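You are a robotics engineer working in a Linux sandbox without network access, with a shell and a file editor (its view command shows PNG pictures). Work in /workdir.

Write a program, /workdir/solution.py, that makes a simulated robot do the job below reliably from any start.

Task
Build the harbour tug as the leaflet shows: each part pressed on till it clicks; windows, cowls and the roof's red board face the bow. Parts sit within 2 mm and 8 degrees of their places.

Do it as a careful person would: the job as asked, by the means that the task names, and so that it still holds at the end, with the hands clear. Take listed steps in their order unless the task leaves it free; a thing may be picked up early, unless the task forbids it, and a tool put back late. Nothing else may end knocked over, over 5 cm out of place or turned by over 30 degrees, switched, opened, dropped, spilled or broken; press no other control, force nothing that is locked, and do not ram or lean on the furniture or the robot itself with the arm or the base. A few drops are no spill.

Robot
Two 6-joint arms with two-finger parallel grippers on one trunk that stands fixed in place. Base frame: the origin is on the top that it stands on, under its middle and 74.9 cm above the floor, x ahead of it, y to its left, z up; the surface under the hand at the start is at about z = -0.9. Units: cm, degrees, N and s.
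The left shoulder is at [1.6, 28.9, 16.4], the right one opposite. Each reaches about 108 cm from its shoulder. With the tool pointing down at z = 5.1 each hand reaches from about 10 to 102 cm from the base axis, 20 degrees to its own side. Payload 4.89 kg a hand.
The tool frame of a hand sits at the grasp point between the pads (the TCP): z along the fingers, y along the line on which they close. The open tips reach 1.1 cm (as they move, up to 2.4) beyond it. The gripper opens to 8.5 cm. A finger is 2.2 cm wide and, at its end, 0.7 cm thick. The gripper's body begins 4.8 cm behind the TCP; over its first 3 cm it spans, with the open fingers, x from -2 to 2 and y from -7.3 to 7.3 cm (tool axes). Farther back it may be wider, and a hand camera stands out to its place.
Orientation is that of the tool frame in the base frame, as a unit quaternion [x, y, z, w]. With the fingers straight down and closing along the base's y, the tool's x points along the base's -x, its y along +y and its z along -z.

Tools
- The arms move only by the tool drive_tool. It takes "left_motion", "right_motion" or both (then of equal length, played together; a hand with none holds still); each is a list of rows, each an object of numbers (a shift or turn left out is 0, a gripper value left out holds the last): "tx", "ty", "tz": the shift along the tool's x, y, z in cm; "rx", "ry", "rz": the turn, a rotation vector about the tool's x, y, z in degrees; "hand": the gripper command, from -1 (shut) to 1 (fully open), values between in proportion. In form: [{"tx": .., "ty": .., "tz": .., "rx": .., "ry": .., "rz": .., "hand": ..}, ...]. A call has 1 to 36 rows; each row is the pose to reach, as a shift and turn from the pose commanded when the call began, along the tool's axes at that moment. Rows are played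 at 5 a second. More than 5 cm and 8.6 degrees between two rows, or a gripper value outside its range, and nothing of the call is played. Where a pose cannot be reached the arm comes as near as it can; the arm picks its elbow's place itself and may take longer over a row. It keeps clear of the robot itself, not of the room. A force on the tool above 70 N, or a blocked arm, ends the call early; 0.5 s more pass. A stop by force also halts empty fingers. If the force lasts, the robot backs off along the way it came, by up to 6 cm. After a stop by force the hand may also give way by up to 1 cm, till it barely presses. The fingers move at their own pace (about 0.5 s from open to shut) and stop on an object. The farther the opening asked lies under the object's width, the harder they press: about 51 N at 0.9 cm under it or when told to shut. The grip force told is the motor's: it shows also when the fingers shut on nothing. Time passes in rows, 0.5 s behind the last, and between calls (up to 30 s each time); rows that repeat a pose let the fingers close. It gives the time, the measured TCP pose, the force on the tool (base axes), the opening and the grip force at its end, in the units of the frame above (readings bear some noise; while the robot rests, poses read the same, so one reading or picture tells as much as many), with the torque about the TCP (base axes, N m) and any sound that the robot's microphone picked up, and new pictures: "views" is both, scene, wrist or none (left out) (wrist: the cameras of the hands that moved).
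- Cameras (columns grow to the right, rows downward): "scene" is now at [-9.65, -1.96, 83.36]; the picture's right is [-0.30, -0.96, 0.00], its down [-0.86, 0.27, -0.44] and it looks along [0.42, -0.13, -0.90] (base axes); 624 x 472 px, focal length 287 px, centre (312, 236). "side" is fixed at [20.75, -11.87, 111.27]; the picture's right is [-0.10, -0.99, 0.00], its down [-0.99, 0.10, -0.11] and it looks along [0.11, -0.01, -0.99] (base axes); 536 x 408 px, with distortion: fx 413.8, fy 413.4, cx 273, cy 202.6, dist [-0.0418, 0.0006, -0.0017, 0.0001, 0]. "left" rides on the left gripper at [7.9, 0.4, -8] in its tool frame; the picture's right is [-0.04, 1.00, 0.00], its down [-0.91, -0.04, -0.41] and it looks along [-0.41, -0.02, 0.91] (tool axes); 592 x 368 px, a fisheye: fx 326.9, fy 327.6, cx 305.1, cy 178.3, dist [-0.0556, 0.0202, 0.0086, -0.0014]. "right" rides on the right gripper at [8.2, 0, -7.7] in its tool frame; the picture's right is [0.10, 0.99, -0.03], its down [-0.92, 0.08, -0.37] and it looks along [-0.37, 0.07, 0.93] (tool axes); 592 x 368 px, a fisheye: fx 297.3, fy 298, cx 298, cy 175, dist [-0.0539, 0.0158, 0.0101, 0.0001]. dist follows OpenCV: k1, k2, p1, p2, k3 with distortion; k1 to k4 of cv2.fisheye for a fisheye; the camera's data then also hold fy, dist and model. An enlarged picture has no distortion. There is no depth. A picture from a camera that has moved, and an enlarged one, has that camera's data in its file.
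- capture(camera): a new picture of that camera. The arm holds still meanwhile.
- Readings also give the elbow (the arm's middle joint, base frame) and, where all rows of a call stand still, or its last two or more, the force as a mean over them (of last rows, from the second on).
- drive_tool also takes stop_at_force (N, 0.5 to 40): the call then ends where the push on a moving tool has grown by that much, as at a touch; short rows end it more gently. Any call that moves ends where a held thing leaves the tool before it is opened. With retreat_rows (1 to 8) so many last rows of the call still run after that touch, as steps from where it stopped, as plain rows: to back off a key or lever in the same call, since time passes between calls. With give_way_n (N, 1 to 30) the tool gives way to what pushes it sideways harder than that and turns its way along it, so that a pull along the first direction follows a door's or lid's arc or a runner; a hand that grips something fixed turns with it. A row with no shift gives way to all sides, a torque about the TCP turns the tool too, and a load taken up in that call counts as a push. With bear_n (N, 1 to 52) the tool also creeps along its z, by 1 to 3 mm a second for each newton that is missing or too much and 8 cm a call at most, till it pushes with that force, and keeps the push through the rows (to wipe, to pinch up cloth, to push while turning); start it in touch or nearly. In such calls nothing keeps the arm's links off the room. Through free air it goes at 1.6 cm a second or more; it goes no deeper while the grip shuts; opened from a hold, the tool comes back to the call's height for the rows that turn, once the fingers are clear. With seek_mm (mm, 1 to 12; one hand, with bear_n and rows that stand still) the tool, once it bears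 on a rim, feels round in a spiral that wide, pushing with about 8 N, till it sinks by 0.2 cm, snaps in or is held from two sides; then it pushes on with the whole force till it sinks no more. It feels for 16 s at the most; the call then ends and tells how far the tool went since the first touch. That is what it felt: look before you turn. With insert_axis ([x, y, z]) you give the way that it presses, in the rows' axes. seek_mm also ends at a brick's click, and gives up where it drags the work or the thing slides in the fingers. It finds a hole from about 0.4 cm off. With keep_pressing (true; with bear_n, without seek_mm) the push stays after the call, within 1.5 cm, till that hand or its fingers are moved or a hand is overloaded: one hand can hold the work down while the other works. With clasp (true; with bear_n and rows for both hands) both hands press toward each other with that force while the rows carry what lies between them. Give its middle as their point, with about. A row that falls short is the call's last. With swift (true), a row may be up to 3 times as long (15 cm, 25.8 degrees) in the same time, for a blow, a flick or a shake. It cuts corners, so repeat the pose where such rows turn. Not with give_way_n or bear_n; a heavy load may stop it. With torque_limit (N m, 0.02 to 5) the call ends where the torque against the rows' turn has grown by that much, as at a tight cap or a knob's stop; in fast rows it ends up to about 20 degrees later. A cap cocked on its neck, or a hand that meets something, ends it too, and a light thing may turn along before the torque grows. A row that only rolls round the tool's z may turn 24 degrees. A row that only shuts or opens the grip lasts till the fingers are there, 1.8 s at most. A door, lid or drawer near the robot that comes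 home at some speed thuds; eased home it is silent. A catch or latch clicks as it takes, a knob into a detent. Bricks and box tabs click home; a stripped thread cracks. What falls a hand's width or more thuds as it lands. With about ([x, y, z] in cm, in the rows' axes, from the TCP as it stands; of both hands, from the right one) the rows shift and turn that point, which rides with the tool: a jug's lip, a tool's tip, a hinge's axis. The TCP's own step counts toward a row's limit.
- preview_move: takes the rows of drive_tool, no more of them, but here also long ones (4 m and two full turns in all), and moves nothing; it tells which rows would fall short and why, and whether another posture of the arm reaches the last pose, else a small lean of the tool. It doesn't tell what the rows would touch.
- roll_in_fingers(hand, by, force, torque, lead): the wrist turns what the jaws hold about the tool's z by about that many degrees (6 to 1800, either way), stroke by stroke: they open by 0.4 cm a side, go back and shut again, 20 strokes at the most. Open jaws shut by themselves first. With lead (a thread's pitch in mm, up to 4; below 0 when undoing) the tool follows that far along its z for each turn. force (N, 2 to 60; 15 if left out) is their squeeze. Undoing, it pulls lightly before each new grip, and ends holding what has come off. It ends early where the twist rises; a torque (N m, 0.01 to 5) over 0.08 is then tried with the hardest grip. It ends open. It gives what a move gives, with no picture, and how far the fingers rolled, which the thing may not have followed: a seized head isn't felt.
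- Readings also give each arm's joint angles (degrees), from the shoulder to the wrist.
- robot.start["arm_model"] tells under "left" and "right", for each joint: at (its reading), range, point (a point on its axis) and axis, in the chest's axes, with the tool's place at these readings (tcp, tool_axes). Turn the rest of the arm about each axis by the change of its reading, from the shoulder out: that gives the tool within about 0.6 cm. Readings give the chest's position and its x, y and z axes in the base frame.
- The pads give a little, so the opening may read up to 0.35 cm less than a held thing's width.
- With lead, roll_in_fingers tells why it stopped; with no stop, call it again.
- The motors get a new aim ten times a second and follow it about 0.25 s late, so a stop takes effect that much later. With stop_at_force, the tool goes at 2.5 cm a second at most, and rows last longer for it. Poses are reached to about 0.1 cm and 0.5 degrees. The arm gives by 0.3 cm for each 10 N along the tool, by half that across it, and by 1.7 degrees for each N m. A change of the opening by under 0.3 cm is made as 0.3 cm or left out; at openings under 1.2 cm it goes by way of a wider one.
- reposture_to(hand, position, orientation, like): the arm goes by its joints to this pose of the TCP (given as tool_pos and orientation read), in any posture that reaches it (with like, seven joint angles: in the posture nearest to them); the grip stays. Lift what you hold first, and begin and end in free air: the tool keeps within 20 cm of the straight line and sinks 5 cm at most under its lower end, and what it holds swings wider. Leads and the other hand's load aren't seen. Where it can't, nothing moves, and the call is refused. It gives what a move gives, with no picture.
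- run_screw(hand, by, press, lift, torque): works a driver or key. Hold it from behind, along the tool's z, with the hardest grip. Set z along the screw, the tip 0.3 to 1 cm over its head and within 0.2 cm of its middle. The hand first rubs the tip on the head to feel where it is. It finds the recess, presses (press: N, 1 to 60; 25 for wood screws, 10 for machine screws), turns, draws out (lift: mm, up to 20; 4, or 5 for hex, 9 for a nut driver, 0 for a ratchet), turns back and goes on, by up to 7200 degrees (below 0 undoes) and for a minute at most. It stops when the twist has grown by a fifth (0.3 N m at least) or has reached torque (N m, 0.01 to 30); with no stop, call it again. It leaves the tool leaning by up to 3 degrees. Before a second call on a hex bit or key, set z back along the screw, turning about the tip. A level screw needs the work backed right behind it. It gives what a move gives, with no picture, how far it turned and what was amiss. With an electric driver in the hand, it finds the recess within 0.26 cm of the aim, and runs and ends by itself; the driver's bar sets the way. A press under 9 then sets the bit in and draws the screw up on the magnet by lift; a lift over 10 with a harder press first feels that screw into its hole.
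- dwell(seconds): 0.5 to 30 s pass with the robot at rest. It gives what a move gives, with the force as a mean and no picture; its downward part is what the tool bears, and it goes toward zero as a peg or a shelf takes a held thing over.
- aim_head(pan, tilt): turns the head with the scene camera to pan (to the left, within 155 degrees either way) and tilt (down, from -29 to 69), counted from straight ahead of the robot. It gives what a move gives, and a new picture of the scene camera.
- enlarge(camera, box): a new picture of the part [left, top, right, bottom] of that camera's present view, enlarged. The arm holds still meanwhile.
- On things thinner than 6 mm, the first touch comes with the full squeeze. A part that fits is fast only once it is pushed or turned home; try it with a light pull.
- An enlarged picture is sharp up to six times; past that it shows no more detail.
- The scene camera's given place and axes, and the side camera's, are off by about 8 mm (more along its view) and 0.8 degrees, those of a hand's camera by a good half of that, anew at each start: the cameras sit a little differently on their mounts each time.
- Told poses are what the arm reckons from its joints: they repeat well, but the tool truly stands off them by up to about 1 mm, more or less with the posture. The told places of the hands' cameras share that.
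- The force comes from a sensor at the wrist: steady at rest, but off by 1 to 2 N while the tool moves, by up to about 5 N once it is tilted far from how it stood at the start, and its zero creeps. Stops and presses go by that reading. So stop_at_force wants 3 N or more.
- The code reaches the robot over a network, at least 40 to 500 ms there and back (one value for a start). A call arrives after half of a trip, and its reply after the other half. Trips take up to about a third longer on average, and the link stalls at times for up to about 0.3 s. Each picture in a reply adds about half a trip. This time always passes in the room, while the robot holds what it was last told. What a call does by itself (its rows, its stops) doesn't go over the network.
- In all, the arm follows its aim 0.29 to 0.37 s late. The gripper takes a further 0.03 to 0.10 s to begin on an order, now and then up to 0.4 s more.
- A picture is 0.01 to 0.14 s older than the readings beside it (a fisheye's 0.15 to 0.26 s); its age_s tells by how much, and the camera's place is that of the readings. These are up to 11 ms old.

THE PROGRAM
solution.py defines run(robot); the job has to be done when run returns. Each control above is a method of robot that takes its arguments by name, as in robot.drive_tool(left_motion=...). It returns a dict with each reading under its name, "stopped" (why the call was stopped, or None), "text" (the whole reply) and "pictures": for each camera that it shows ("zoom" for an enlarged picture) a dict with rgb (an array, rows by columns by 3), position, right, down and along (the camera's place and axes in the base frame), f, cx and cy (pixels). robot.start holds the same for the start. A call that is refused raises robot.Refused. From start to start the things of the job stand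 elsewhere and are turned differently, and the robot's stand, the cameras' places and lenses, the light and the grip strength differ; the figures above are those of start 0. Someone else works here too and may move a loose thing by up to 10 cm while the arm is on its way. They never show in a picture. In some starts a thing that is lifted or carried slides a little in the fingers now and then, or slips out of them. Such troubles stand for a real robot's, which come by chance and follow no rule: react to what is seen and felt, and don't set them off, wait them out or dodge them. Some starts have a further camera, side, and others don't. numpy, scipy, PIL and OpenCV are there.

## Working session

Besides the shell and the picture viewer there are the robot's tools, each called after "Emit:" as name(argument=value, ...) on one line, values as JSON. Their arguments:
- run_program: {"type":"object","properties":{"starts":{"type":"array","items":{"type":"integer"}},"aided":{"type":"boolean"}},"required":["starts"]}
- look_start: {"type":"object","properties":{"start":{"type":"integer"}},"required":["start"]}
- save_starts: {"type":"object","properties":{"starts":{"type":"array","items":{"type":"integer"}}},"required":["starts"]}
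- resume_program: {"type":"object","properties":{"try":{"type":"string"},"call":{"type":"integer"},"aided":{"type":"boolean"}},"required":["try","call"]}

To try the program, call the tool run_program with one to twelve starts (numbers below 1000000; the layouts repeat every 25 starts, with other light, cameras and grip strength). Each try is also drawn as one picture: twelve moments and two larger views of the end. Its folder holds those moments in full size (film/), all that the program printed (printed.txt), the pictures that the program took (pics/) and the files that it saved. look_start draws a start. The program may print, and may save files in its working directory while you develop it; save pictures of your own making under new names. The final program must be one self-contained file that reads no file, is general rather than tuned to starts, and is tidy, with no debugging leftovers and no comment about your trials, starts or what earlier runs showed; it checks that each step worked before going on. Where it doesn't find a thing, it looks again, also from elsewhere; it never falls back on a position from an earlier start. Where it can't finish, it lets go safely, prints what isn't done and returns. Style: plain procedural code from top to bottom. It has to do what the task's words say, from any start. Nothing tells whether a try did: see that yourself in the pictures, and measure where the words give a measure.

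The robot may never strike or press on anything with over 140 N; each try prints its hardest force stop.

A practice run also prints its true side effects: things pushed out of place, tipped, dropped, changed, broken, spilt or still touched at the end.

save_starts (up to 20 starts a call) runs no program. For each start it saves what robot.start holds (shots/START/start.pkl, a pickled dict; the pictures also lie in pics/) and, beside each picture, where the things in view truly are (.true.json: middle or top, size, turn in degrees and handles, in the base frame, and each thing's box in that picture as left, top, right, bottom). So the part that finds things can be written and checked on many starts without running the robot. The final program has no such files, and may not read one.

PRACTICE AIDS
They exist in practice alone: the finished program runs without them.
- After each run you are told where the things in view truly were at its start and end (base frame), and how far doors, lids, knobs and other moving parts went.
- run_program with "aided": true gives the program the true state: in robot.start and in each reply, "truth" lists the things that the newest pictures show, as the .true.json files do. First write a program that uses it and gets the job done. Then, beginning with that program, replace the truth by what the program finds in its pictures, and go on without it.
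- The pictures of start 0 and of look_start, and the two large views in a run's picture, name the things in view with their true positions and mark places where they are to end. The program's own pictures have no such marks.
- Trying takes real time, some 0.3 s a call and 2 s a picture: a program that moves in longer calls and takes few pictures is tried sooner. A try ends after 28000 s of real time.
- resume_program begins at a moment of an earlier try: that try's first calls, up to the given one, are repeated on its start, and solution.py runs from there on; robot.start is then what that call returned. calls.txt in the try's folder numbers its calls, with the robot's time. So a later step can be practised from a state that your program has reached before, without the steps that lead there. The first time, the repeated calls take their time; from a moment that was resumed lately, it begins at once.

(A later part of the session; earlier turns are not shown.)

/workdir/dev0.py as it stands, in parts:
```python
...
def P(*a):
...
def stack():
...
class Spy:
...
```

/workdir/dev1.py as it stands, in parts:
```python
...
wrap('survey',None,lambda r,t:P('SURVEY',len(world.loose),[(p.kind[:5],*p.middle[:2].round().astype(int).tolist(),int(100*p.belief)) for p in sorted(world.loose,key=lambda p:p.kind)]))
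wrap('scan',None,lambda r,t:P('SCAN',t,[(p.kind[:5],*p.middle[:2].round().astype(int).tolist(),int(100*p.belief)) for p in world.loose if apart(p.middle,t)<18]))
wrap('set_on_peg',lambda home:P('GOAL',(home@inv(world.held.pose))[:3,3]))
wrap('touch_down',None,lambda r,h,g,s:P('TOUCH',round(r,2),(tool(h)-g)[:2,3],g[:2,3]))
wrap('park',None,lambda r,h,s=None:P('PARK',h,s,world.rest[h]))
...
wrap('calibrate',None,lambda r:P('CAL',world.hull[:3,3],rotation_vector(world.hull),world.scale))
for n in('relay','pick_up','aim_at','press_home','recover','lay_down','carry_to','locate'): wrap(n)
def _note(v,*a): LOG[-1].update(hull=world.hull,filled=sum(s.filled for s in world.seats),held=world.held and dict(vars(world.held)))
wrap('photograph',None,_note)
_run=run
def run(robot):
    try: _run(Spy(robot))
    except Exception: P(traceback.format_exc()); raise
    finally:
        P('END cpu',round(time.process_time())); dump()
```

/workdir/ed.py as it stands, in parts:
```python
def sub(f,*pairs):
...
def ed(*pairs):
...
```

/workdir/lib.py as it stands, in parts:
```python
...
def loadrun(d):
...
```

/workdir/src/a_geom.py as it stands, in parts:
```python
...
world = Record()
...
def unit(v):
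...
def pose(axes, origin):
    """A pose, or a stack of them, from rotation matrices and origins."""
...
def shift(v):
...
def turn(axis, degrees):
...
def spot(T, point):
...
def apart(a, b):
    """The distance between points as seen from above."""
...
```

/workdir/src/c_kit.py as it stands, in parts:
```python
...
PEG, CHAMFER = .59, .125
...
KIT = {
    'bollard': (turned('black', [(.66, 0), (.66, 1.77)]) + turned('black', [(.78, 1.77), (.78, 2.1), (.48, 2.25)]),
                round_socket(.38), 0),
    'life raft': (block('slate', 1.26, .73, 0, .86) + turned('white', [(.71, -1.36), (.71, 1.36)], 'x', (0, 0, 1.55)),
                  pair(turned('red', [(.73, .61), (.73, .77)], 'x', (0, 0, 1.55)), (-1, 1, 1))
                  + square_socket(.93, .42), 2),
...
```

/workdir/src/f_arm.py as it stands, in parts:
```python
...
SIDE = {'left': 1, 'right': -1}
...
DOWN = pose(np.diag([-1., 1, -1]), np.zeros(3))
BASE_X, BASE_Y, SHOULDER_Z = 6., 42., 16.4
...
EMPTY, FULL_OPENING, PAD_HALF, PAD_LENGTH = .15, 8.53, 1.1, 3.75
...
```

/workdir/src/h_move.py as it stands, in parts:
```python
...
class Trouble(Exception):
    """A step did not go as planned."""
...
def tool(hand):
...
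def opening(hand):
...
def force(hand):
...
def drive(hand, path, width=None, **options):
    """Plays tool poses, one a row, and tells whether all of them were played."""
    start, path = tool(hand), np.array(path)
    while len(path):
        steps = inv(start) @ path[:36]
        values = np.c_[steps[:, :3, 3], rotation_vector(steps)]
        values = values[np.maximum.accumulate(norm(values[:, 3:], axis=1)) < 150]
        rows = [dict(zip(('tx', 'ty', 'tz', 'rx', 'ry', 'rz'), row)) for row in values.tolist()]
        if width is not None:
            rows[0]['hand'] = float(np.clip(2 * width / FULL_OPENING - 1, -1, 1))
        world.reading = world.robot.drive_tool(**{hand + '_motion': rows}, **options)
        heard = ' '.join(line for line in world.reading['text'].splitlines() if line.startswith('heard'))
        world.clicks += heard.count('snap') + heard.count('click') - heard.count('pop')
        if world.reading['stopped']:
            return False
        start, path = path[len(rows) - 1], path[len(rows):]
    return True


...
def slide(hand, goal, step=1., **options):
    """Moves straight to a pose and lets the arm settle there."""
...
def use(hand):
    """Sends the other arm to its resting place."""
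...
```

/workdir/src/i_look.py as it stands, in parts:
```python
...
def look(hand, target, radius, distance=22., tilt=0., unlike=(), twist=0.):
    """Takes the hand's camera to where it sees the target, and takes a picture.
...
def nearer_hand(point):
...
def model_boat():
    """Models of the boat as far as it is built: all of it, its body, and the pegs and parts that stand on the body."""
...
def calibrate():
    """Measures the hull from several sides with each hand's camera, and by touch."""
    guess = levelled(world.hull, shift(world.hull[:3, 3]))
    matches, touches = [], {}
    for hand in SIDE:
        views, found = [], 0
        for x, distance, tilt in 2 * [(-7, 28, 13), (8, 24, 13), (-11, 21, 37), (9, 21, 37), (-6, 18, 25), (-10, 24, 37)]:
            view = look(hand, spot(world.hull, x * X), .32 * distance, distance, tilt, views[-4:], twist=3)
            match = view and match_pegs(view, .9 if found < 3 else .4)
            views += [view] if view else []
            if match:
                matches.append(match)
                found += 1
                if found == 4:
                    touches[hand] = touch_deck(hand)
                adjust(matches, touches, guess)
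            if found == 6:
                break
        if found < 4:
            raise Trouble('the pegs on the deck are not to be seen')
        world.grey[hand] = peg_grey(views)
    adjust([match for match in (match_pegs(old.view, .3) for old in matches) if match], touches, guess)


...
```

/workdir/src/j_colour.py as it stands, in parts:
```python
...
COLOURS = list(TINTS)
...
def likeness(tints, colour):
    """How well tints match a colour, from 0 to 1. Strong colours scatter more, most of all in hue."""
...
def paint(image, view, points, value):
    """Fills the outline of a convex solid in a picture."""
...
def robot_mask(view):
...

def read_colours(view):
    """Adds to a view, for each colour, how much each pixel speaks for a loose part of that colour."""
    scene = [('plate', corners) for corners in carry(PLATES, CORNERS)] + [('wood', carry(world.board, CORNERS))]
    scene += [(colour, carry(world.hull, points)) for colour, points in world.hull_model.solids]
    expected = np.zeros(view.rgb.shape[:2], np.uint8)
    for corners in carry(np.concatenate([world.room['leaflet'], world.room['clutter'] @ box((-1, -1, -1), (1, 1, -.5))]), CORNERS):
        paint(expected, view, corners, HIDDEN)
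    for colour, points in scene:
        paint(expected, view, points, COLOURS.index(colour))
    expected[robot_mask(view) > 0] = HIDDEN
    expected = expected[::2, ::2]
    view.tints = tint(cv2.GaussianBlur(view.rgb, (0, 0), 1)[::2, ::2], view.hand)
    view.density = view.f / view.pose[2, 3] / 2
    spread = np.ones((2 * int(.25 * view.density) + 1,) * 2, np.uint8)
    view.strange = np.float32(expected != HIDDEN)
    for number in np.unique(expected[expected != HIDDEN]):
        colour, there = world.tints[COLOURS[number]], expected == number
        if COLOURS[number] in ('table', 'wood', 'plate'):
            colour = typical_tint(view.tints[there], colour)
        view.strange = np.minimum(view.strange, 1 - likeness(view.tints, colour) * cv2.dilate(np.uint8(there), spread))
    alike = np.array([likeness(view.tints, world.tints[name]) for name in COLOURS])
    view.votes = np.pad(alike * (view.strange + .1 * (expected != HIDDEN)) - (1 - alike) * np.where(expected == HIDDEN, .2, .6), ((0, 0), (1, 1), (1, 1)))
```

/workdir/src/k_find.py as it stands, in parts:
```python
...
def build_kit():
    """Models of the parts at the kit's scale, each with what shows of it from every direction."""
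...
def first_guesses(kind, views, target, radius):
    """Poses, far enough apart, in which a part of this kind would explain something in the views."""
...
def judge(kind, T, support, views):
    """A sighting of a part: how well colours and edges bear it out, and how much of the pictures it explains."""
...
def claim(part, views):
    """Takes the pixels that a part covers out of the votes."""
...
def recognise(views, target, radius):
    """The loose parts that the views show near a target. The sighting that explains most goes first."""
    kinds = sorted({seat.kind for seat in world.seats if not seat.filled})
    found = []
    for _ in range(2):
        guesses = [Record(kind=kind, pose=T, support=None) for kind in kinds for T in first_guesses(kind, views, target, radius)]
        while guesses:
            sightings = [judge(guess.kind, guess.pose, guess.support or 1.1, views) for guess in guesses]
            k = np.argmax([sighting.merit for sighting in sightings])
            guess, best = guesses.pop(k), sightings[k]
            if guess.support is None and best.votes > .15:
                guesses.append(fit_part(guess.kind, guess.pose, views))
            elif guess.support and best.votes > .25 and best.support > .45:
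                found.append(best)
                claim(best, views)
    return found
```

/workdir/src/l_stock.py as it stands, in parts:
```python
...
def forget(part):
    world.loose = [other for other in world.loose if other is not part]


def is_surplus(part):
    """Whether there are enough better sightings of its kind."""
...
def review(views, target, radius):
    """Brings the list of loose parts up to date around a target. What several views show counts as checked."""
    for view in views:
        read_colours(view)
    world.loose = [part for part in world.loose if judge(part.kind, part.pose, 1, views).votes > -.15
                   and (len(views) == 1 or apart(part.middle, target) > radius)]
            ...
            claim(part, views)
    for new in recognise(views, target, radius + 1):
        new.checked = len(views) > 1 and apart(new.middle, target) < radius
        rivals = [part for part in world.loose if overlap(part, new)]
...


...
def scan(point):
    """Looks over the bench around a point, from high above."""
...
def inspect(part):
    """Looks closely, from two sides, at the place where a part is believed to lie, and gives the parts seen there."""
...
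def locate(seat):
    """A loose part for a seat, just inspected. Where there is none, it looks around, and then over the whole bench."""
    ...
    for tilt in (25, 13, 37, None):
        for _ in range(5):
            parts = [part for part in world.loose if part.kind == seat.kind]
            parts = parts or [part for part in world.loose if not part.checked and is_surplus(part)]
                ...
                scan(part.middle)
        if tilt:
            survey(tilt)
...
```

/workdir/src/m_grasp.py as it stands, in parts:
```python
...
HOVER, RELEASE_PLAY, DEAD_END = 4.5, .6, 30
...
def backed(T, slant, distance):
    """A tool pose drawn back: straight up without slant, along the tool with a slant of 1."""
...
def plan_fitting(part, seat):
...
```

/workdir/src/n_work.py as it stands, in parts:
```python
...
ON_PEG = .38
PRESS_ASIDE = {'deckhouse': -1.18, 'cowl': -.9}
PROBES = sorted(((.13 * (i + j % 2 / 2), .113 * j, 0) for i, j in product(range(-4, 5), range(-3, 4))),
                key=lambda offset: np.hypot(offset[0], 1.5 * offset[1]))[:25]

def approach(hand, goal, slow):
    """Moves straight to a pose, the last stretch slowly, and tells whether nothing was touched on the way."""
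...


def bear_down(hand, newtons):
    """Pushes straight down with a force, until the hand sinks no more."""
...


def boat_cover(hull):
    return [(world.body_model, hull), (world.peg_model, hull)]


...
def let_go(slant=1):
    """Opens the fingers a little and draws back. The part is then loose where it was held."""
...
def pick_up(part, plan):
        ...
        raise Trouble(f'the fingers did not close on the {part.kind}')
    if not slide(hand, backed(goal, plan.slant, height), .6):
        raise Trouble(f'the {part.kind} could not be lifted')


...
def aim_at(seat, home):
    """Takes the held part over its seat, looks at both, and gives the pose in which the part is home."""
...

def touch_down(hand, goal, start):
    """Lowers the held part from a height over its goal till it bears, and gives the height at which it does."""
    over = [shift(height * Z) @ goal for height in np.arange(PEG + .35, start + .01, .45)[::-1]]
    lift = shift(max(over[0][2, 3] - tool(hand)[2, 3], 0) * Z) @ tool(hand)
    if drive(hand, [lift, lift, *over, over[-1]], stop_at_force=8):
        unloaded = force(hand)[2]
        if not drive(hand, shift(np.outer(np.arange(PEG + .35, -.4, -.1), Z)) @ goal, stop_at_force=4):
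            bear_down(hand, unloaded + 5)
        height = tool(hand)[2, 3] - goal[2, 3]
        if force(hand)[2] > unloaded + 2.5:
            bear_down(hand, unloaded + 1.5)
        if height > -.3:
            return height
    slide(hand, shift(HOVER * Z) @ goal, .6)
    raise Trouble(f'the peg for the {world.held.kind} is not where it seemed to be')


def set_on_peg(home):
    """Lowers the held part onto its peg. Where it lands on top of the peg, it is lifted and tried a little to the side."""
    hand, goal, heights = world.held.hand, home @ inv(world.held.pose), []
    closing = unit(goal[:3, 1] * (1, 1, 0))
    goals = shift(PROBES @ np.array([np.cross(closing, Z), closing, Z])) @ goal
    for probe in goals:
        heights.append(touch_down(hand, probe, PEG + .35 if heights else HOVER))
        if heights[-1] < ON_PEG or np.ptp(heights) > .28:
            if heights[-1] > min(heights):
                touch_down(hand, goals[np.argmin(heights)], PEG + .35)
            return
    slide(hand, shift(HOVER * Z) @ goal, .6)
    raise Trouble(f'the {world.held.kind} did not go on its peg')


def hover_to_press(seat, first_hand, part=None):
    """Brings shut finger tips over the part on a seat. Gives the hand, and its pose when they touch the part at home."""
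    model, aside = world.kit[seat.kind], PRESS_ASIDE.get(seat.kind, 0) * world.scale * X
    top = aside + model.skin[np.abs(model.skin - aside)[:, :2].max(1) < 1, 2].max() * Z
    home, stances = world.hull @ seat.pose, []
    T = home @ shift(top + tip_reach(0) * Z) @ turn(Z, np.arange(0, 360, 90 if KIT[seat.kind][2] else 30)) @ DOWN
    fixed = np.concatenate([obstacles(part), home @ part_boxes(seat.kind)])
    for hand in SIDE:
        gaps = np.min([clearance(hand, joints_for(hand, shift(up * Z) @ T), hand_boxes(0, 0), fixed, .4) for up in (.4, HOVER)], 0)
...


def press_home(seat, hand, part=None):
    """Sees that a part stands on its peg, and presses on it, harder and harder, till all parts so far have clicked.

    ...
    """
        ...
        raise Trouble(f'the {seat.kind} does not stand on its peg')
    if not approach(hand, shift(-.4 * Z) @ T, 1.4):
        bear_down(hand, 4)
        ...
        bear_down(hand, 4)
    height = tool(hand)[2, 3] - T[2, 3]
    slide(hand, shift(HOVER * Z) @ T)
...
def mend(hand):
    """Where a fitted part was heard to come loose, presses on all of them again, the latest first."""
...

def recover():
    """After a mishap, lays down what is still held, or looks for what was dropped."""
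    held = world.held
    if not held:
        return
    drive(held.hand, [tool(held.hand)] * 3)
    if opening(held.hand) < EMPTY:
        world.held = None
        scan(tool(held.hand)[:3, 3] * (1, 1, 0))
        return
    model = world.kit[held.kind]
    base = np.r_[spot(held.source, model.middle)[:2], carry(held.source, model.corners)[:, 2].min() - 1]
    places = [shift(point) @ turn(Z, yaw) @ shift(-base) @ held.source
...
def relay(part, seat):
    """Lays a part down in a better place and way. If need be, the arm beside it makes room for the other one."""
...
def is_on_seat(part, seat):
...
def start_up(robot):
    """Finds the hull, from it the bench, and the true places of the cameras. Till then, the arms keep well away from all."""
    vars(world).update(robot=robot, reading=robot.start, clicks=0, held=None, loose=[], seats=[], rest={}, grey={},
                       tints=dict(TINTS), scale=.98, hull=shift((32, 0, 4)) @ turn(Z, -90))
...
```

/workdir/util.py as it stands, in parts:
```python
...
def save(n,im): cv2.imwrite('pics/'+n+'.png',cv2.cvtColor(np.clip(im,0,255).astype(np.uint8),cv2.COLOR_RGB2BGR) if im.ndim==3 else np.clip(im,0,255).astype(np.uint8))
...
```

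View /workdir/runs/020_start41/film.png

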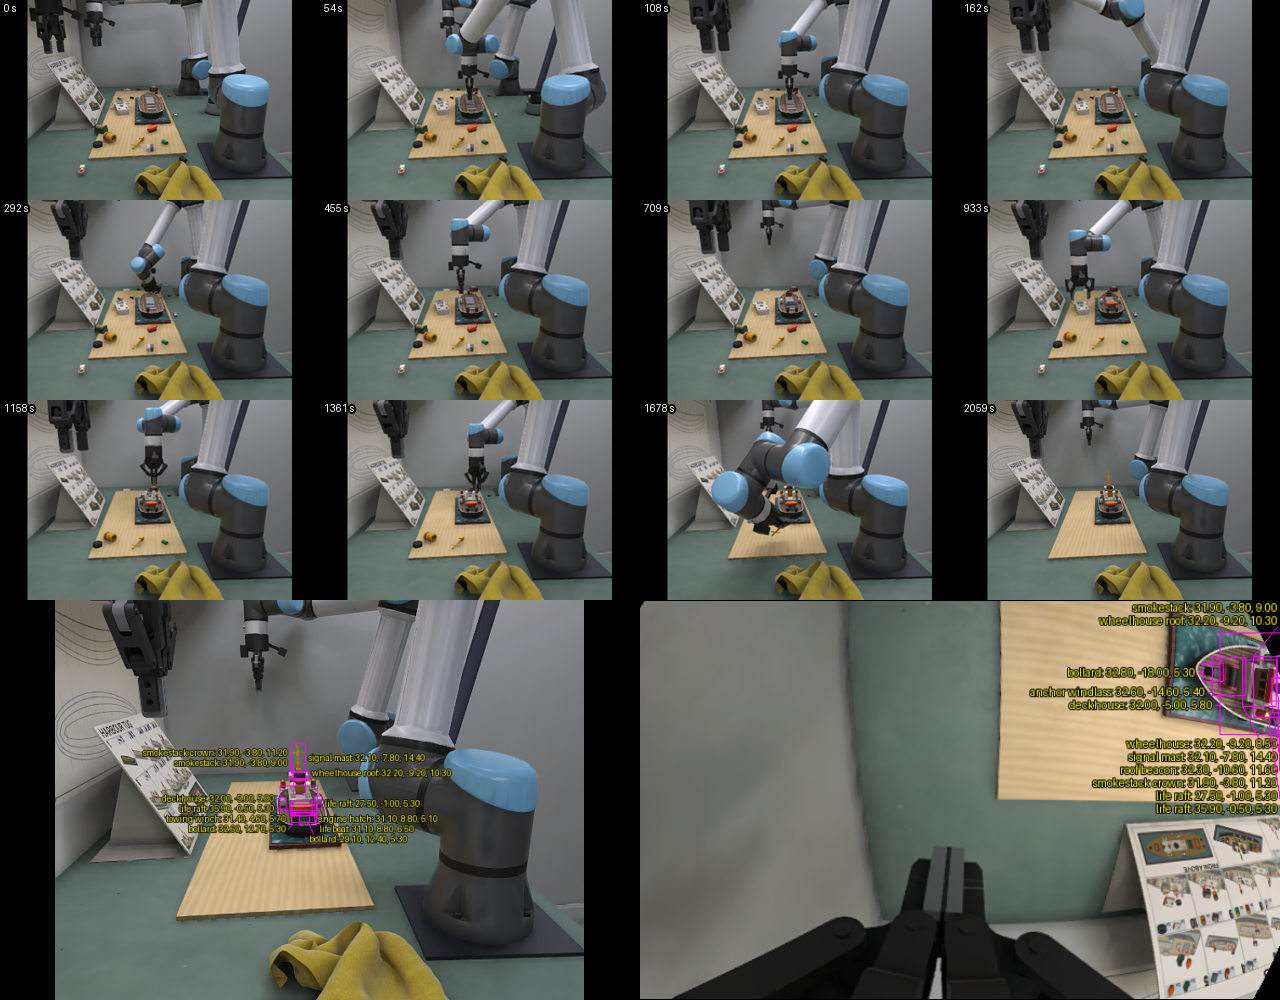

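```bash
cd /workdir && export OMP_NUM_THREADS=1; awk "/=====SEAT 19/{p=1;print;next} /=====SEAT/{p=0} p" runs/020_start41/out.txt | grep -E 'PLAN|fit|aim_at<fill [lr][a-z]|pick_up<fill [lr]|GOAL|TOUCH' | grep -v travel | cut -c1-170 | sed -n '8,60p'; awk "/=====SEAT 3/{p=1;print;next} /=====SEAT/{p=0} p" runs/020_start41/out.txt | grep -E 'PLAN|fit|aim_at<fill [lr][a-z]|GOAL|TOUCH' | cut -c1-170
```

```text
 #735 1773.4 pick_up<fill r 2 [27.57, -30.39, 3.07] F [-0.6, -1.0, -0.2] w 1.33
 #736 1775.1 slide<pick_up<fill r 9 [27.52, -30.39, 5.7] F [-0.6, -1.0, -1.2] w 0.0 stopped in row 5 (right hand): the held thing left the tool; the commanded pose is now
PLAN fit beacon [ 27.11 -31.38   1.  ] up [-0.99  0.16  0.01] r 14/75 c3.2 play 1.2 slant 0.0 w 1.33 from [ 27.3  -30.72   3.08] to [ 34.11 -11.57  12.21]
photo 163 pick_up<fill right [ 27.11 -31.38   1.  ] [ 30.04 -21.93  13.36] [  9. -22. 149. 121. 103. 116.] cpu 191
   fit pick_up part sup 0.88 d [-0.02  0.02 -0.01] r [ 0.4 -0.1 -0. ]
 #746 1794.9 approach<pick_up<fill r 17 [27.33, -30.72, 3.07] F [-0.3, -1.0, -1.0] w 2.51
 #747 1796.4 pick_up<fill r 2 [27.33, -30.72, 3.07] F [-0.4, -0.9, -0.9] w 1.33
 #748 1799.1 slide<pick_up<fill r 9 [27.24, -30.71, 7.57] F [-0.5, -1.3, -1.6] w 1.33
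photo 164 aim_at<fill right [ 32.27 -10.62  13.18] [ 39.21 -14.    25.98] [  7.  22. 104.  54.  57.  10.] cpu 191
   fit check_grip part sup 0.80 d [-0.04  0.03 -0.01] r [-0.1  0.9 -0.3]
   fit check_grip part sup 0.83 d [-0.04  0.03 -0.  ] r [-0.1  0.9 -0.3]
   fit sight_boat boat sup 0.74 d [0.04 0.02 0.03] r [-0.  -0.  -0.1]
GOAL [ 34.12 -11.54  12.27]
TOUCH 0.65 [0.   0.08] [ 34.12 -11.54]
TOUCH 0.67 [0.   0.03] [ 34.   -11.48]
TOUCH 0.65 [ 0.08 -0.  ] [ 34.23 -11.6 ]
TOUCH 0.65 [-0.01  0.01] [ 34.01 -11.61]
TOUCH 0.58 [ 0.   -0.08] [ 34.11 -11.41]
TOUCH 0.52 [0.03 0.01] [ 34.12 -11.67]
TOUCH 0.65 [ 0.06 -0.03] [ 34.22 -11.46]
TOUCH 0.66 [-0.01  0.01] [ 33.89 -11.55]
TOUCH 0.67 [ 0.03 -0.01] [ 33.99 -11.35]
TOUCH 0.66 [-0.03  0.01] [ 34.24 -11.73]
TOUCH 0.63 [-0.02 -0.01] [ 34.34 -11.52]
TOUCH 0.67 [ 0.07 -0.  ] [ 33.88 -11.42]
TOUCH 0.64 [-0.03 -0.02] [ 34.35 -11.65]
TOUCH 0.66 [ 0.01 -0.03] [ 34.01 -11.74]
TOUCH 0.65 [0.   0.03] [ 34.22 -11.33]
TOUCH 0.67 [-0.03 -0.05] [ 33.9  -11.68]
TOUCH 0.66 [0.02 0.05] [ 34.1  -11.27]
TOUCH 0.65 [ 0.09 -0.05] [ 34.13 -11.8 ]
TOUCH 0.67 [-0.01  0.01] [ 34.33 -11.39]
TOUCH 0.66 [0.02 0.01] [ 33.77 -11.49]
TOUCH 0.66 [ 0.03 -0.03] [ 33.88 -11.29]
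TOUCH 0.65 [-0.07  0.01] [ 34.35 -11.79]
TOUCH 0.63 [0. 0.] [ 34.46 -11.58]
TOUCH 0.66 [-0.05  0.04] [ 33.77 -11.36]
TOUCH 0.66 [-0.01 -0.02] [ 34.46 -11.71]
PLAN fit beacon [ 39.37 -30.38   0.98] up [-0.99  0.17 -0.  ] r 15/75 c2.7 play 1.2 slant 0.0 w 1.33 from [ 39.86 -30.89   3.05] to [ 34.11 -11.57  12.21]
photo 167 pick_up<fill right [ 39.37 -30.38   0.98] [ 46.21 -37.65  13.21] [ -10.   -4.  135.  119.   82. -145.] cpu 193
   fit pick_up part sup 0.93 d [ 0.01 -0.02  0.02] r [-0.4 -0.4  0.4]
 #866 2012.3 approach<pick_up<fill r 16 [39.89, -30.89, 3.11] F [0.3, -2.2, 0.1] w 2.51
 #867 2013.8 pick_up<fill r 2 [39.89, -30.89, 3.12] F [0.1, -1.9, 0.2] w 1.33
 #868 2016.5 slide<pick_up<fill r 9 [39.82, -30.97, 7.57] F [0.5, -1.2, -0.7] w 1.33
photo 168 aim_at<fill right [ 32.27 -10.62  13.18] [ 39.4  -13.94  25.93] [  7.  23. 104.  54.  57.  10.] cpu 193
   fit check_grip part sup 0.79 d [0.05 0.04 0.  ] r [-0.2  0.8 -0.5]
   fit check_grip part sup 0.78 d [ 0.12  0.04 -0.09] r [-0.1  1.5 -0.3]
   fit sight_boat boat sup 0.75 d [0.06 0.02 0.05] r [-0.   0.   0.1]
GOAL [ 34.23 -11.59  12.24]
TOUCH 0.17 [-0.02 -0.04] [ 34.23 -11.59]
PRESSGOAL [ 32.26 -10.63  15.  ]
   fit sight_boat boat sup 0.71 d [0.02 0.02 0.  ] r [ 0.  0. -0.]
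   fit press_home part sup 0.89 d [ 0.04 -0.    0.14] r [-0.1 -0.  -0.1]
PLAN fit life raft [ 48.93 -22.31   1.01] up [-0.01 -1.   -0.02] r 45/45v c1.1 play 1.2 slant 0.0 w 2.59 from [ 47.18 -23.39   2.9 ] to [33.84 -0.46  7.31]
   fit pick_up part sup 0.90 d [ 0.01 -0.01  0.02] r [-0.3  0.4  0.2]
photo 46 aim_at<fill right [35.77 -0.33  6.95] [23.17 -0.87 12.25] [ 56.  15. 134. 179. 124.  43.] cpu 97
   fit check_grip part sup 0.67 d [-0.03  0.03  0.01] r [ 0.1 -0.1  0.3]
   fit check_grip part sup 0.68 d [-0.06  0.02  0.05] r [ 0.1 -0.9  0.3]
   fit sight_boat boat sup 0.88 d [ 0.04 -0.04  0.04] r [-0.  -0.   0.1]
GOAL [33.91 -0.5   7.36]
TOUCH 0.43 [-0.01 -0.04] [33.91 -0.5 ]
TOUCH 0.74 [0.06 0.01] [33.78 -0.51]
TOUCH 0.45 [ 0.   -0.05] [33.91 -0.5 ]
PRESSGOAL [35.76 -0.34  8.79]
   fit sight_boat boat sup 0.74 d [ 0.04 -0.02  0.01] r [ 0. -0.  0.]
   fit press_home part sup 0.81 d [ 0.04 -0.01  0.01] r [ 0.1 -2.  -0. ]
```

```bash
cd /workdir && export OMP_NUM_THREADS=1; awk '/#444 /,/did not close/' runs/020_start36/out.txt | cut -c1-200 | sed 's/the commanded pose.*//'; rm -f pics/a.png; python vw.py runs/020_start36 420 '[99,100,101,102,103,104]'
```

```text
 #444 1035.4 slide<touch_down<set_on_peg l 3 [30.29, 9.05, 13.42] F [0.7, 2.0, -2.7] w 1.24
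!! TROUBLE touch_down the peg for the cowl is not where it seemed to be
 #445 1036.8 recover<fill l 3 [30.29, 9.05, 13.41] F [0.9, 2.3, -2.4] w 1.24
 #446 1041.5 travel<carry_to<recover l 20 [34.48, 33.45, 11.85] F [0.6, 1.5, -1.2] w 0.0 heard: thud stopped in row 20 (left hand): the held thing left the tool; 
!! TROUBLE carry_to the arm was stopped on its way
 #447 1042.9 recover<fill l 3 [34.47, 33.46, 11.85] F [0.7, 1.8, -1.6] w 0.0
 #448 1046.0 travel<look<scan l 11 [34.77, 38.92, 28.16] F [0.7, -0.5, -0.8] w 8.52
photo 99 look<scan<recover left [34.47 33.46  0.  ] [35.28 32.52 37.18] [-33. -33. 122.  80.  79.  56.] cpu 140
SCAN [34.47 33.46  0.  ] [('smoke', 44, 35, 68), ('crown', 44, 29, 74), ('cowl', 32, 35, 59)]
 #450 1049.5 travel<look<inspect l 7 [35.71, 38.9, 10.83] F [0.5, 0.9, -0.6] w 8.52
photo 100 look<inspect<locate left [31.7  35.3   0.51] [39.25 30.96 17.73] [-18.  -8. 131. 102.  93.  76.] cpu 141
 #452 1053.0 travel<look<inspect l 12 [32.68, 35.73, 12.09] F [0.4, 0.1, -0.5] w 8.52
photo 101 look<inspect<locate left [31.7  35.3   0.51] [24.68 30.57 17.76] [-13. -36. 151. 125.  93.  17.] cpu 141
INSPECT cowl [31.7  35.3   0.51] -> [('cowl', array([31.74, 35.25,  0.7 ]), np.float64(0.74), 0.67)]
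PLAN fit none cowl [31.74 35.25  0.7 ] [ 0.04 -1.    0.04]
PLAN detour cowl [31.74 35.25  0.7 ] up [ 0.04 -1.    0.04] l 13/75 c0.9 play 1.2 slant 0.0 w 1.20 from [30.61 33.16  2.94] to [33.88 39.53  4.39]
 #454 1059.3 travel<pick_up<relay l 7 [30.68, 33.16, 7.5] F [0.2, 0.6, -0.5] w 2.44
photo 102 pick_up<relay<fill left [31.74 35.25  0.7 ] [26.12 24.44 12.59] [  2. -24. 153. 134. 103.  60.] cpu 145
   fit pick_up part sup 0.75 d [-0.04 -0.08  0.01] r [ 0.2 -0.6  0.3]
 #456 1063.9 approach<pick_up<relay l 17 [30.59, 33.08, 2.93] F [0.0, 0.4, -0.1] w 2.44
 #457 1065.3 pick_up<relay<fill l 2 [30.59, 33.09, 2.91] F [0.2, 0.3, -0.4] w 0.0
 #458 1066.5 let_go<pick_up<relay l 1 [30.59, 33.09, 2.91] F [0.1, 0.1, -0.5] w 1.8
 #459 1068.1 slide<let_go<pick_up l 4 [30.5, 33.12, 4.38] F [0.5, 0.4, -1.7] w 1.8
!! TROUBLE pick_up the fingers did not close on the cowl
[(99, 'look<scan<recover', [28.49, 7.99, 3.92]), (100, 'look<inspect<locate', [28.49, 7.99, 3.92]), (101, 'look<inspect<locate', [28.49, 7.99, 3.92]), (102, 'pick_up<relay<fill', [28.49, 7.99, 3.92]), (103, 'look<inspect<locate', [28.49, 7.99, 3.92]), (104, 'look<inspect<locate', [28.49, 7.99, 3.92])]
```

View /workdir/pics/a.png

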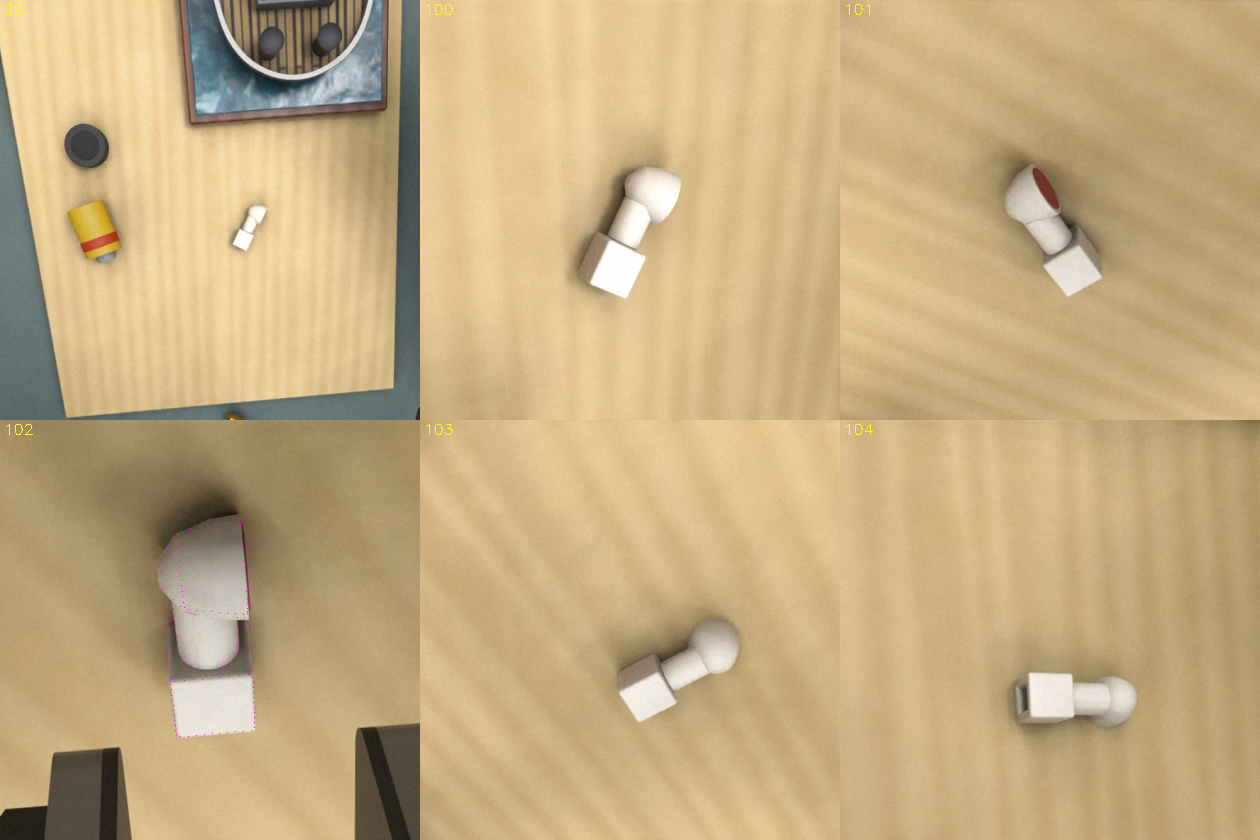

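```bash
cd /workdir && export OMP_NUM_THREADS=1; cat ed.py; cat > /tmp/e.py <<'E'
import sys; sys.path.insert(0,'/workdir')
from ed import *
ed('''def read_colours(view):''','''def outlined(view, scene):
    """Where outlines show on the boat's plain white tops: that is all that gives a white part away there."""
    plain = np.zeros(view.rgb.shape[:2], np.uint8)
    for colour, points in scene:
        paint(plain, view, points, 0)
        paint(plain, view, points[points[:, 2] > points[:, 2].max() - .1], int(colour == 'white'))
    disc = cv2.getStructuringElement(cv2.MORPH_ELLIPSE, (int(2 * view.density) | 1,) * 2)
    plain = cv2.erode(plain & ~robot_mask(view), disc[::2, ::2])[::2, ::2] > 0
    rise = cv2.morphologyEx(view.tints[..., 2], cv2.MORPH_GRADIENT, np.ones((3, 3)))
    rise -= cv2.medianBlur(cv2.blur(rise, (7, 7)), 5) * .7
    lines = plain & (rise > .02)
    return cv2.morphologyEx(np.uint8(lines), cv2.MORPH_CLOSE, disc)


def read_colours(view):''',
'''    alike = np.array([likeness(view.tints, world.tints[name])''','''    view.strange = np.maximum(view.strange, outlined(view, scene))
    alike = np.array([likeness(view.tints, world.tints[name])''')
E
python /tmp/e.py; cat > t25.py <<'E'
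from lib import *
from PIL import Image
ims=[]
for d,ns in eval(sys.argv[1]):
    V=loadrun('runs/'+d); build_kit()
    for n in ns:
        v=V[n]; world.hull=v.hull
        for i,s in enumerate(world.seats): s.filled=i<v.filled
        model_boat(); read_colours(v)
        ims.append(np.vstack([cv2.resize(v.rgb,(250,250),interpolation=cv2.INTER_AREA),cv2.resize(np.uint8(np.dstack([v.strange,np.clip(v.votes[COLOURS.index('white')][1:-1,1:-1],0,1),0*v.strange])*255),(250,250),interpolation=cv2.INTER_AREA)]))
Image.fromarray(np.hstack(ims)).save('pics/a.png')
E
grep -A12 '^ #4[23].*slide<press' runs/020_start57/out.txt | grep ^photo | cut -c1-60; rm -f pics/a.png
```

```text
def sub(f,*pairs):
    import glob
    f=(glob.glob('src/'+f+'_*.py') or [f])[0]; s=open(f).read()
    for a,b in zip(pairs[::2],pairs[1::2]):
        if isinstance(a,tuple): i=s.index(a[0]); a=s[i:s.index(a[1],i) if a[1] else None]
        assert s.count(a)==1,(f,s.count(a),a); s=s.replace(a,b)
    open(f,'w').write(s)
def ed(*pairs):
    import glob
    S={f:open(f).read() for f in glob.glob('src/*.py')}
    for a,b in zip(pairs[::2],pairs[1::2]):
        k=a[0] if isinstance(a,tuple) else a; F=[f for f in S for _ in range(S[f].count(k))]
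        assert len(F)==1,(F,a); s=S[F[0]]; i=s.index(k)
        j=i+len(k) if k is a else s.index(a[1],i) if a[1] else len(s)
        S[F[0]]=s[:i]+b+s[j:]
    for f in S: open(f,'w').write(S[f])
photo 92 look<inspect<locate right [30.6  -8.12  9.06] [38.3
photo 93 look<inspect<locate right [30.6  -8.12  9.06] [ 23.
photo 94 look<scan<locate right [30.6  -8.12  9.06] [30.57 -
photo 95 look<inspect<locate left [26.97 21.69  1.06] [31.15
```

```bash
cd /workdir && export OMP_NUM_THREADS=1; rm -f pics/a.png; python t25.py "[('020_start36',[92,93,94]),('020_start57',[92,94])]"
```

```text
(no output)
```

View /workdir/pics/a.png

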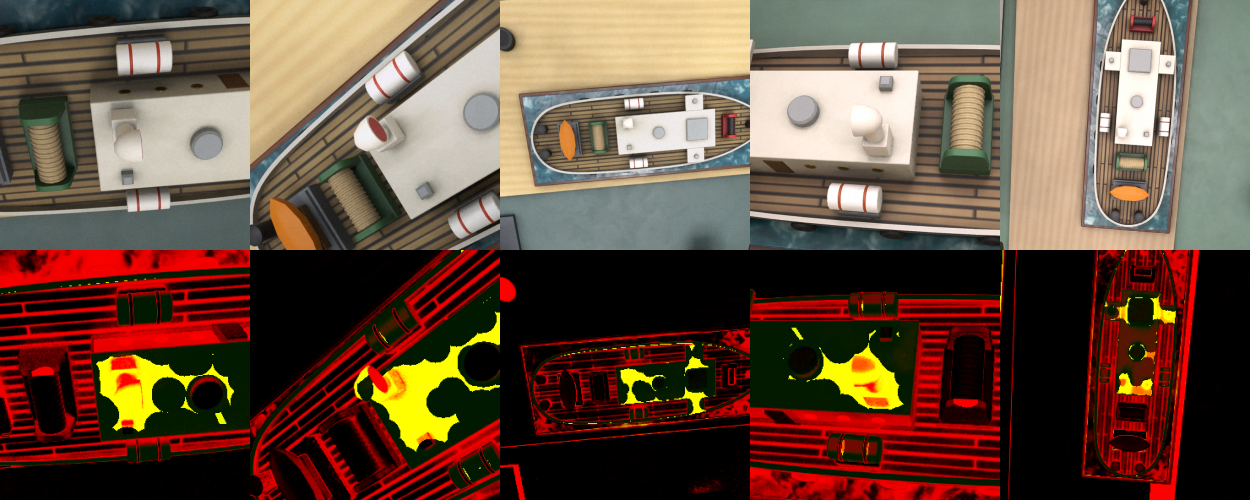

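```bash
cd /workdir && export OMP_NUM_THREADS=1; cp -r src keep/src_b; cat > /tmp/e.py <<'E'
import sys; sys.path.insert(0,'/workdir')
from ed import *
ed(
# slips
'''        if world.reading['stopped']:
            return False
''','''        if world.held and opening(world.held.hand) < EMPTY:
            world.dropped, world.held = world.held, None
            raise Trouble(f'the {world.dropped.kind} slipped out of the fingers')
        if world.reading['stopped']:
            return False
''',
('def recover():','    model = world.kit[held.kind]\n    base'),'''def recover():
    """After a mishap, looks for what was dropped, or lays down what is still held."""
    held, dropped, world.dropped = world.held, world.dropped, None
    if dropped:
        T, world.hints = tool(dropped.hand), []
        slide(dropped.hand, shift(2 * Z) @ T)
        scan(T[:3, 3] * (1, 1, 0))
    if not held:
        return
''',
'clicks=0, held=None, loose=[], seats=[], rest={}, grey={},','clicks=0, held=None, dropped=None, loose=[], hints=[], seats=[], rest={}, grey={},',
# hints
('''    found = []
    for _ in range(2):
        guesses''','''            sightings = [judge(guess'''),'''    found = []
    for _ in range(2):
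        guesses = [Record(kind=kind, pose=T, support=None) for kind in kinds for T in first_guesses(kind, views, target, radius)]
        hints = []
        while guesses:
''',
'''                claim(best, views)
    return found
''','''                claim(best, views)
            elif best.votes > .25:
                hints.append(best)
    return found, hints
''',
'''    """The loose parts that the views show near a target. The sighting that explains most goes first."""''',
'''    """The loose parts that the views show near a target, and hints of more: their colours, without their edges.

    The sighting that explains most goes first.
    """''',
'''    for new in recognise(views, target, radius + 1):
''','''    found, hints = recognise(views, target, radius + 1)
    world.hints = [hint for hint in world.hints if apart(hint.middle, target) > min(radius, 12)] + hints * (len(views) == 1)
    for new in found:
''',
'''    world.loose = [other for other in world.loose if other is not part]
''','''    world.loose = [other for other in world.loose if other is not part]
    world.hints = [other for other in world.hints if other is not part]
''',
('''        for _ in range(5):
            parts = [part''','''        if tilt:'''),'''        for _ in range(7):
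            known = [part for part in world.loose if part.kind == seat.kind]
            parts = (known or [part for part in world.loose if not part.checked and is_surplus(part)]
                     or [part for part in world.hints if part.kind == seat.kind])
            if not parts:
                break
            part = max(parts, key=lambda part: min(part.belief, .4) - apart(part.middle, home) / 1000 if known else part.votes)
            found = [new for new in inspect(part) if new.kind == seat.kind]
            if found:
                return min(found, key=lambda new: apart(new.middle, part.middle))
            if known:
                scan(part.middle)
''',
# pressing
('PROBES = sorted','def approach'),'''PROBES = np.array(list(product(np.linspace(-.5, .5, 41), np.linspace(-.35, .35, 29), [0])))


''',
('def bear_down','def boat_cover'),'''def bear_down(hand, newtons, anchor):
    """Pushes straight down with a force. Under load the arm gives outward; this keeps the tool over an anchor pose."""
    outward = unit((anchor[:3, 3] - (BASE_X, SIDE[hand] * BASE_Y, 0)) * (1, 1, 0))
    give = .0052 * spot(turn(Z, SIDE[hand] * 16), outward)
    for _ in range(3):
        back = .7 * (anchor - tool(hand))[:3, 3] * (1, 1, 0) - give * (newtons - force(hand)[2])
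        drive(hand, shift(np.outer((.5, 1, 1), back)) @ tool(hand), bear_n=float(np.clip(newtons, 1, 52)),
              insert_axis=(-tool(hand)[2, :3]).tolist())
        if force(hand)[2] > .85 * newtons - 1.5:
            break


''',
('def touch_down','def hover_to_press'),'''def touch_down(hand, goal, start):
    """Lowers the held part from a height over its goal till it bears, and gives the tool's place there."""
    over = [shift(height * Z) @ goal for height in np.arange(PEG + .35, start + .01, .45)[::-1]]
    lift = shift(max(over[0][2, 3] - tool(hand)[2, 3], 0) * Z) @ tool(hand)
    if drive(hand, [lift, lift, *over, over[-1]], stop_at_force=8):
        unloaded = force(hand)[2]
        if not drive(hand, shift(np.outer(np.arange(PEG + .35, -.4, -.1), Z)) @ goal, stop_at_force=4):
            bear_down(hand, unloaded + 5, tool(hand))
        place = tool(hand)[:3, 3]
        if force(hand)[2] > unloaded + 2.5:
            bear_down(hand, unloaded + 1.5, tool(hand))
        if place[2] > goal[2, 3] - .3:
            return place
    slide(hand, shift(HOVER * Z) @ goal, .6)
    raise Trouble(f'the peg for the {world.held.kind} is not where it seemed to be')


def next_probe(offsets, misses):
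    """The offset that most likely finds the peg, given the misses so far. A lower miss was on the peg's chamfer."""
    odds = 1 / (1 + np.square(PROBES / (.2, .14, 1)).sum(1)) ** 3
    top = np.median(misses[:, 2].tolist() + [PEG + .06])
    for miss in misses:
        near = np.exp(-(apart(offsets, miss) / .11) ** 4)
        odds *= 1.02 - near if miss[2] > top - .06 else .04 + np.exp(-np.square(apart(offsets, miss) / .05 - 2))
    return offsets[((cdist(offsets, offsets) < .06) @ odds).argmax()]


def set_on_peg(home):
    """Lowers the held part onto its peg. Where it lands on top of the peg, it is lifted and tried a little to the side."""
    hand, goal, tries = world.held.hand, home @ inv(world.held.pose), np.zeros((0, 3))
    closing = unit(goal[:3, 1] * (1, 1, 0))
    offsets = PROBES @ np.array([np.cross(closing, Z), closing, Z])
    while len(tries) < 22:
        place = touch_down(hand, shift(next_probe(offsets, tries)) @ goal, PEG + .35 if len(tries) else HOVER)
        tries = np.vstack([tries, place - goal[:3, 3]])
        if tries[-1, 2] < max(ON_PEG, tries[:, 2].max() - .28):
            return
    slide(hand, shift(HOVER * Z) @ goal, .6)
    raise Trouble(f'the {world.held.kind} did not go on its peg')


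''',
'''turn(Z, np.arange(0, 360, 90 if KIT[seat.kind][2] else 30)) @ DOWN''','''turn(Z, np.arange(0, 360, step)) @ DOWN''',
'''    home, stances = world.hull @ seat.pose, []
''','''    home, stances = world.hull @ seat.pose, []
    step = 180 if seat.kind in PRESS_ASIDE else 90 if KIT[seat.kind][2] else 30
''',
('''    if not approach(hand, shift(-.4 * Z) @ T, 1.4):''','''    height = tool(hand)[2, 3] - T[2, 3]'''),'''    if not approach(hand, shift(-.45 * Z) @ T, 1.4):
        anchor = tool(hand)
        bear_down(hand, 4, anchor)
        for newtons in (15, 24, 33, 42, 51):
            if world.clicks < due and tool(hand)[2, 3] - T[2, 3] < ON_PEG + .08:
                bear_down(hand, newtons, anchor)
        bear_down(hand, 4, anchor)
''',
# lifting a part that may be fast
'''    if not slide(hand, backed(goal, plan.slant, height), .6):
        raise Trouble(f'the {part.kind} could not be lifted')
''','''    if is_seated and not slide(hand, shift(.8 * Z) @ tool(hand), .08, stop_at_force=3):
        slide(hand, goal, .1)
        let_go()
        raise Fast(f'the {part.kind} holds on its peg')
    if not slide(hand, backed(goal, plan.slant, height), .6):
        raise Trouble(f'the {part.kind} could not be lifted')
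''',
)
E
echo
```

```text
(no output)
```

```bash
cd /workdir && export OMP_NUM_THREADS=1; python - <<'E'
s=open('/tmp/e.py').read()
a=s.index("# lifting a part that may be fast")
s=s[:a]+"""
'''    if not slide(hand, backed(goal, plan.slant, height), .6):
''','''    if is_seated and not any(slide(hand, shift(Z) @ goal, .08, stop_at_force=3) for _ in range(2)):
        slide(hand, goal, .1)
        let_go()
        raise Fast(f'the {part.kind} holds on its peg')
    if not slide(hand, backed(goal, plan.slant, height), .6):
''',
'def pick_up(part, plan):\\n    \"\"\"Takes a last look at a part from just above, grasps it and lifts it.\"\"\"',
'def pick_up(part, plan, is_seated=False):\\n    \"\"\"Takes a last look at a part from just above, grasps it and lifts it; off its seat, only with a light pull.\"\"\"',
'class GiveUp(Exception):','class Fast(Trouble):\\n    \"\"\"A part does not come off its peg with a light pull.\"\"\"\\n\\n\\nclass GiveUp(Exception):',
('def fill(seat):','# ---------------------------------------------------------------- the job'),'''def fill(seat):
    \"\"\"Fits a part to a seat. One that cannot be taken there in one grasp is first laid down in a better way.\"\"\"
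    presses, clicks, is_in_doubt = 0, world.clicks, False
    for _ in range(16):
        try:
            recover()
            if is_in_doubt:
                scan(spot(world.hull, seat.pose[:3, 3]))
            part, is_in_doubt = locate(seat), False
            hand, is_seated = nearer_hand(part.middle), is_on_seat(part, seat)
            if presses > 1 or not is_seated:
                plan, presses = plan_fitting(part, seat), 0
                if not plan:
                    relay(part, seat)
                    continue
                pick_up(part, plan, is_seated)
                set_on_peg(aim_at(seat, plan.target))
                part, hand = let_go(), plan.hand
            presses, clicks = presses + 1, min(clicks, world.clicks)
            if abs(press_home(seat, hand, part)) > .35 or world.clicks <= clicks:
                raise Trouble(f'the {seat.kind} has not clicked home')
            forget(part)
            seat.filled = True
            model_boat()
            return mend(hand)
        except Fast:
            world.clicks = clicks + 1
        except Trouble as trouble:
            print(f'Trying again: {trouble}.')
            is_in_doubt = world.held is not None
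    raise GiveUp(f'the {seat.kind} could not be fitted')


''')
"""
s=s.replace("""        if tries[-1, 2] < max(ON_PEG, tries[:, 2].max() - .28):
            return
""","""        lowest = tries[tries[:, 2].argmin()]
        if lowest[2] < max(ON_PEG, min(tries[:, 2].max() - .28, PEG)):
            if lowest[2] < tries[-1, 2]:
                touch_down(hand, shift(lowest * (1, 1, 0)) @ goal, PEG + .35)
            return
""")
open('/tmp/e.py','w').write(s)
E
python /tmp/e.py && python - <<'E'
from ed import *
sub('dev1.py',"P('TOUCH',round(r,2),(tool(h)-g)[:2,3],g[:2,3])","P('TOUCH',round(r[2]-g[2,3],2),r[:2]-g[:2,3],g[:2,3])",
"if apart(p.middle,t)<18]))","if apart(p.middle,t)<18],'HINTS',[(p.kind[:5],*p.middle[:2].round().astype(int).tolist(),int(100*p.votes)) for p in world.hints if apart(p.middle,t)<18]))",
"for n in('relay',","for n in('drive','relay',",
"    try: _run(Spy(robot))\n","""    try:
        _run(Spy(robot))
        if world.seats and world.seats[10].filled: proof()
""",
"_run=run\n","""def proof():
    try:
        t=spot(world.hull,(1,0,4)); eye=spot(world.hull,(24,0,22)); hand=nearer_hand(eye)
        fake=[Record(pose=shift(spot(world.hull,(23*np.cos(a),23*np.sin(a),24))),tool=np.eye(4)) for a in np.radians([70,110,150,180,-70,-110,-150])]
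        v=look(hand,t,9.5,29,49,fake); cv2.imwrite('proof.jpg',v.rgb[...,::-1]); use('left'); use('right')
    except Exception as e: P('no proof',e)
_run=run
""")
E
cat > dev2.py <<'E'
# drop injector
import os
_drive=drive; RNG=np.random.default_rng(); DROPS={}
def drive(hand,path,width=None,**o):
    st=stack()
    if world.held and width is None and DROPS.get(id(world.seat),0)<2 and len(path)>5 and ((st.startswith('travel<aim_at') and RNG.random()<.2) or (o.get('stop_at_force')==8 and RNG.random()<.35)):
        k=RNG.integers(len(path)//2 if not o else 1,len(path)); _drive(hand,path[:k],**o); w=opening(hand); P('INJECT',st,k,len(path))
        _drive(hand,[tool(hand)]*2,w+.7); _drive(hand,[shift(1.5*Z)@tool(hand)]*2); _drive(hand,[tool(hand)]*3,0); return False
    return _drive(hand,path,width,**o)
_fill=fill
def fill(seat):
    try: _fill(seat)
    except GiveUp as e:
        P('!! TROUBLE GIVEUP',e); print('GIVEUP',e)
        if seat.kind in('deckhouse','hatch','wheelhouse','roof','smokestack'): raise
E
cat mk.sh
```

```text
#!/bin/bash
cd /workdir; (echo "import os; os.environ['OMP_NUM_THREADS']=os.environ['OPENBLAS_NUM_THREADS']='1'"; cat src/[a-z]_*.py dev0.py dev1.py) > solution.py; python -m py_compile solution.py && python -m pyflakes solution.py 2>/dev/null | head
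```

```bash
cd /workdir && sed -i 's/dev0.py dev1.py)/dev0.py dev1.py $@)/' mk.sh && ./mk.sh && python - <<'E'
import numpy as np
from lib import *
offsets=PROBES.copy()
for hole in [(.02,-.04),(.15,.05),(-.25,0),(0,.2),(.35,.15)]:
  ns=[]
  for rep in range(20):
    tries=np.zeros((0,3))
    while len(tries)<40:
        p=next_probe(offsets,tries)+np.r_[np.random.normal(size=2)*.035,0]; d=norm(p[:2]-hole)
        if d<.07: break
        tries=np.vstack([tries,(*p[:2],.65-max(.15-d,0)*1.7+np.random.normal()*.012)])
    ns.append(len(tries)+1)
  print(hole,sorted(ns))
E
```

```text
(0.02, -0.04) [1, 1, 1, 1, 1, 1, 1, 1, 1, 1, 1, 1, 1, 1, 1, 1, 2, 3, 3, 8]
(0.15, 0.05) [2, 3, 3, 3, 3, 3, 4, 4, 4, 5, 5, 5, 5, 5, 5, 5, 5, 6, 7, 8]
(-0.25, 0) [5, 5, 5, 5, 5, 7, 7, 7, 8, 8, 8, 8, 8, 9, 9, 9, 9, 10, 10, 11]
(0, 0.2) [4, 7, 7, 7, 7, 8, 8, 9, 9, 9, 9, 9, 10, 10, 11, 11, 11, 14, 14, 15]
(0.35, 0.15) [16, 17, 17, 17, 17, 18, 18, 19, 19, 19, 20, 20, 20, 21, 23, 23, 24, 24, 25, 25]
```

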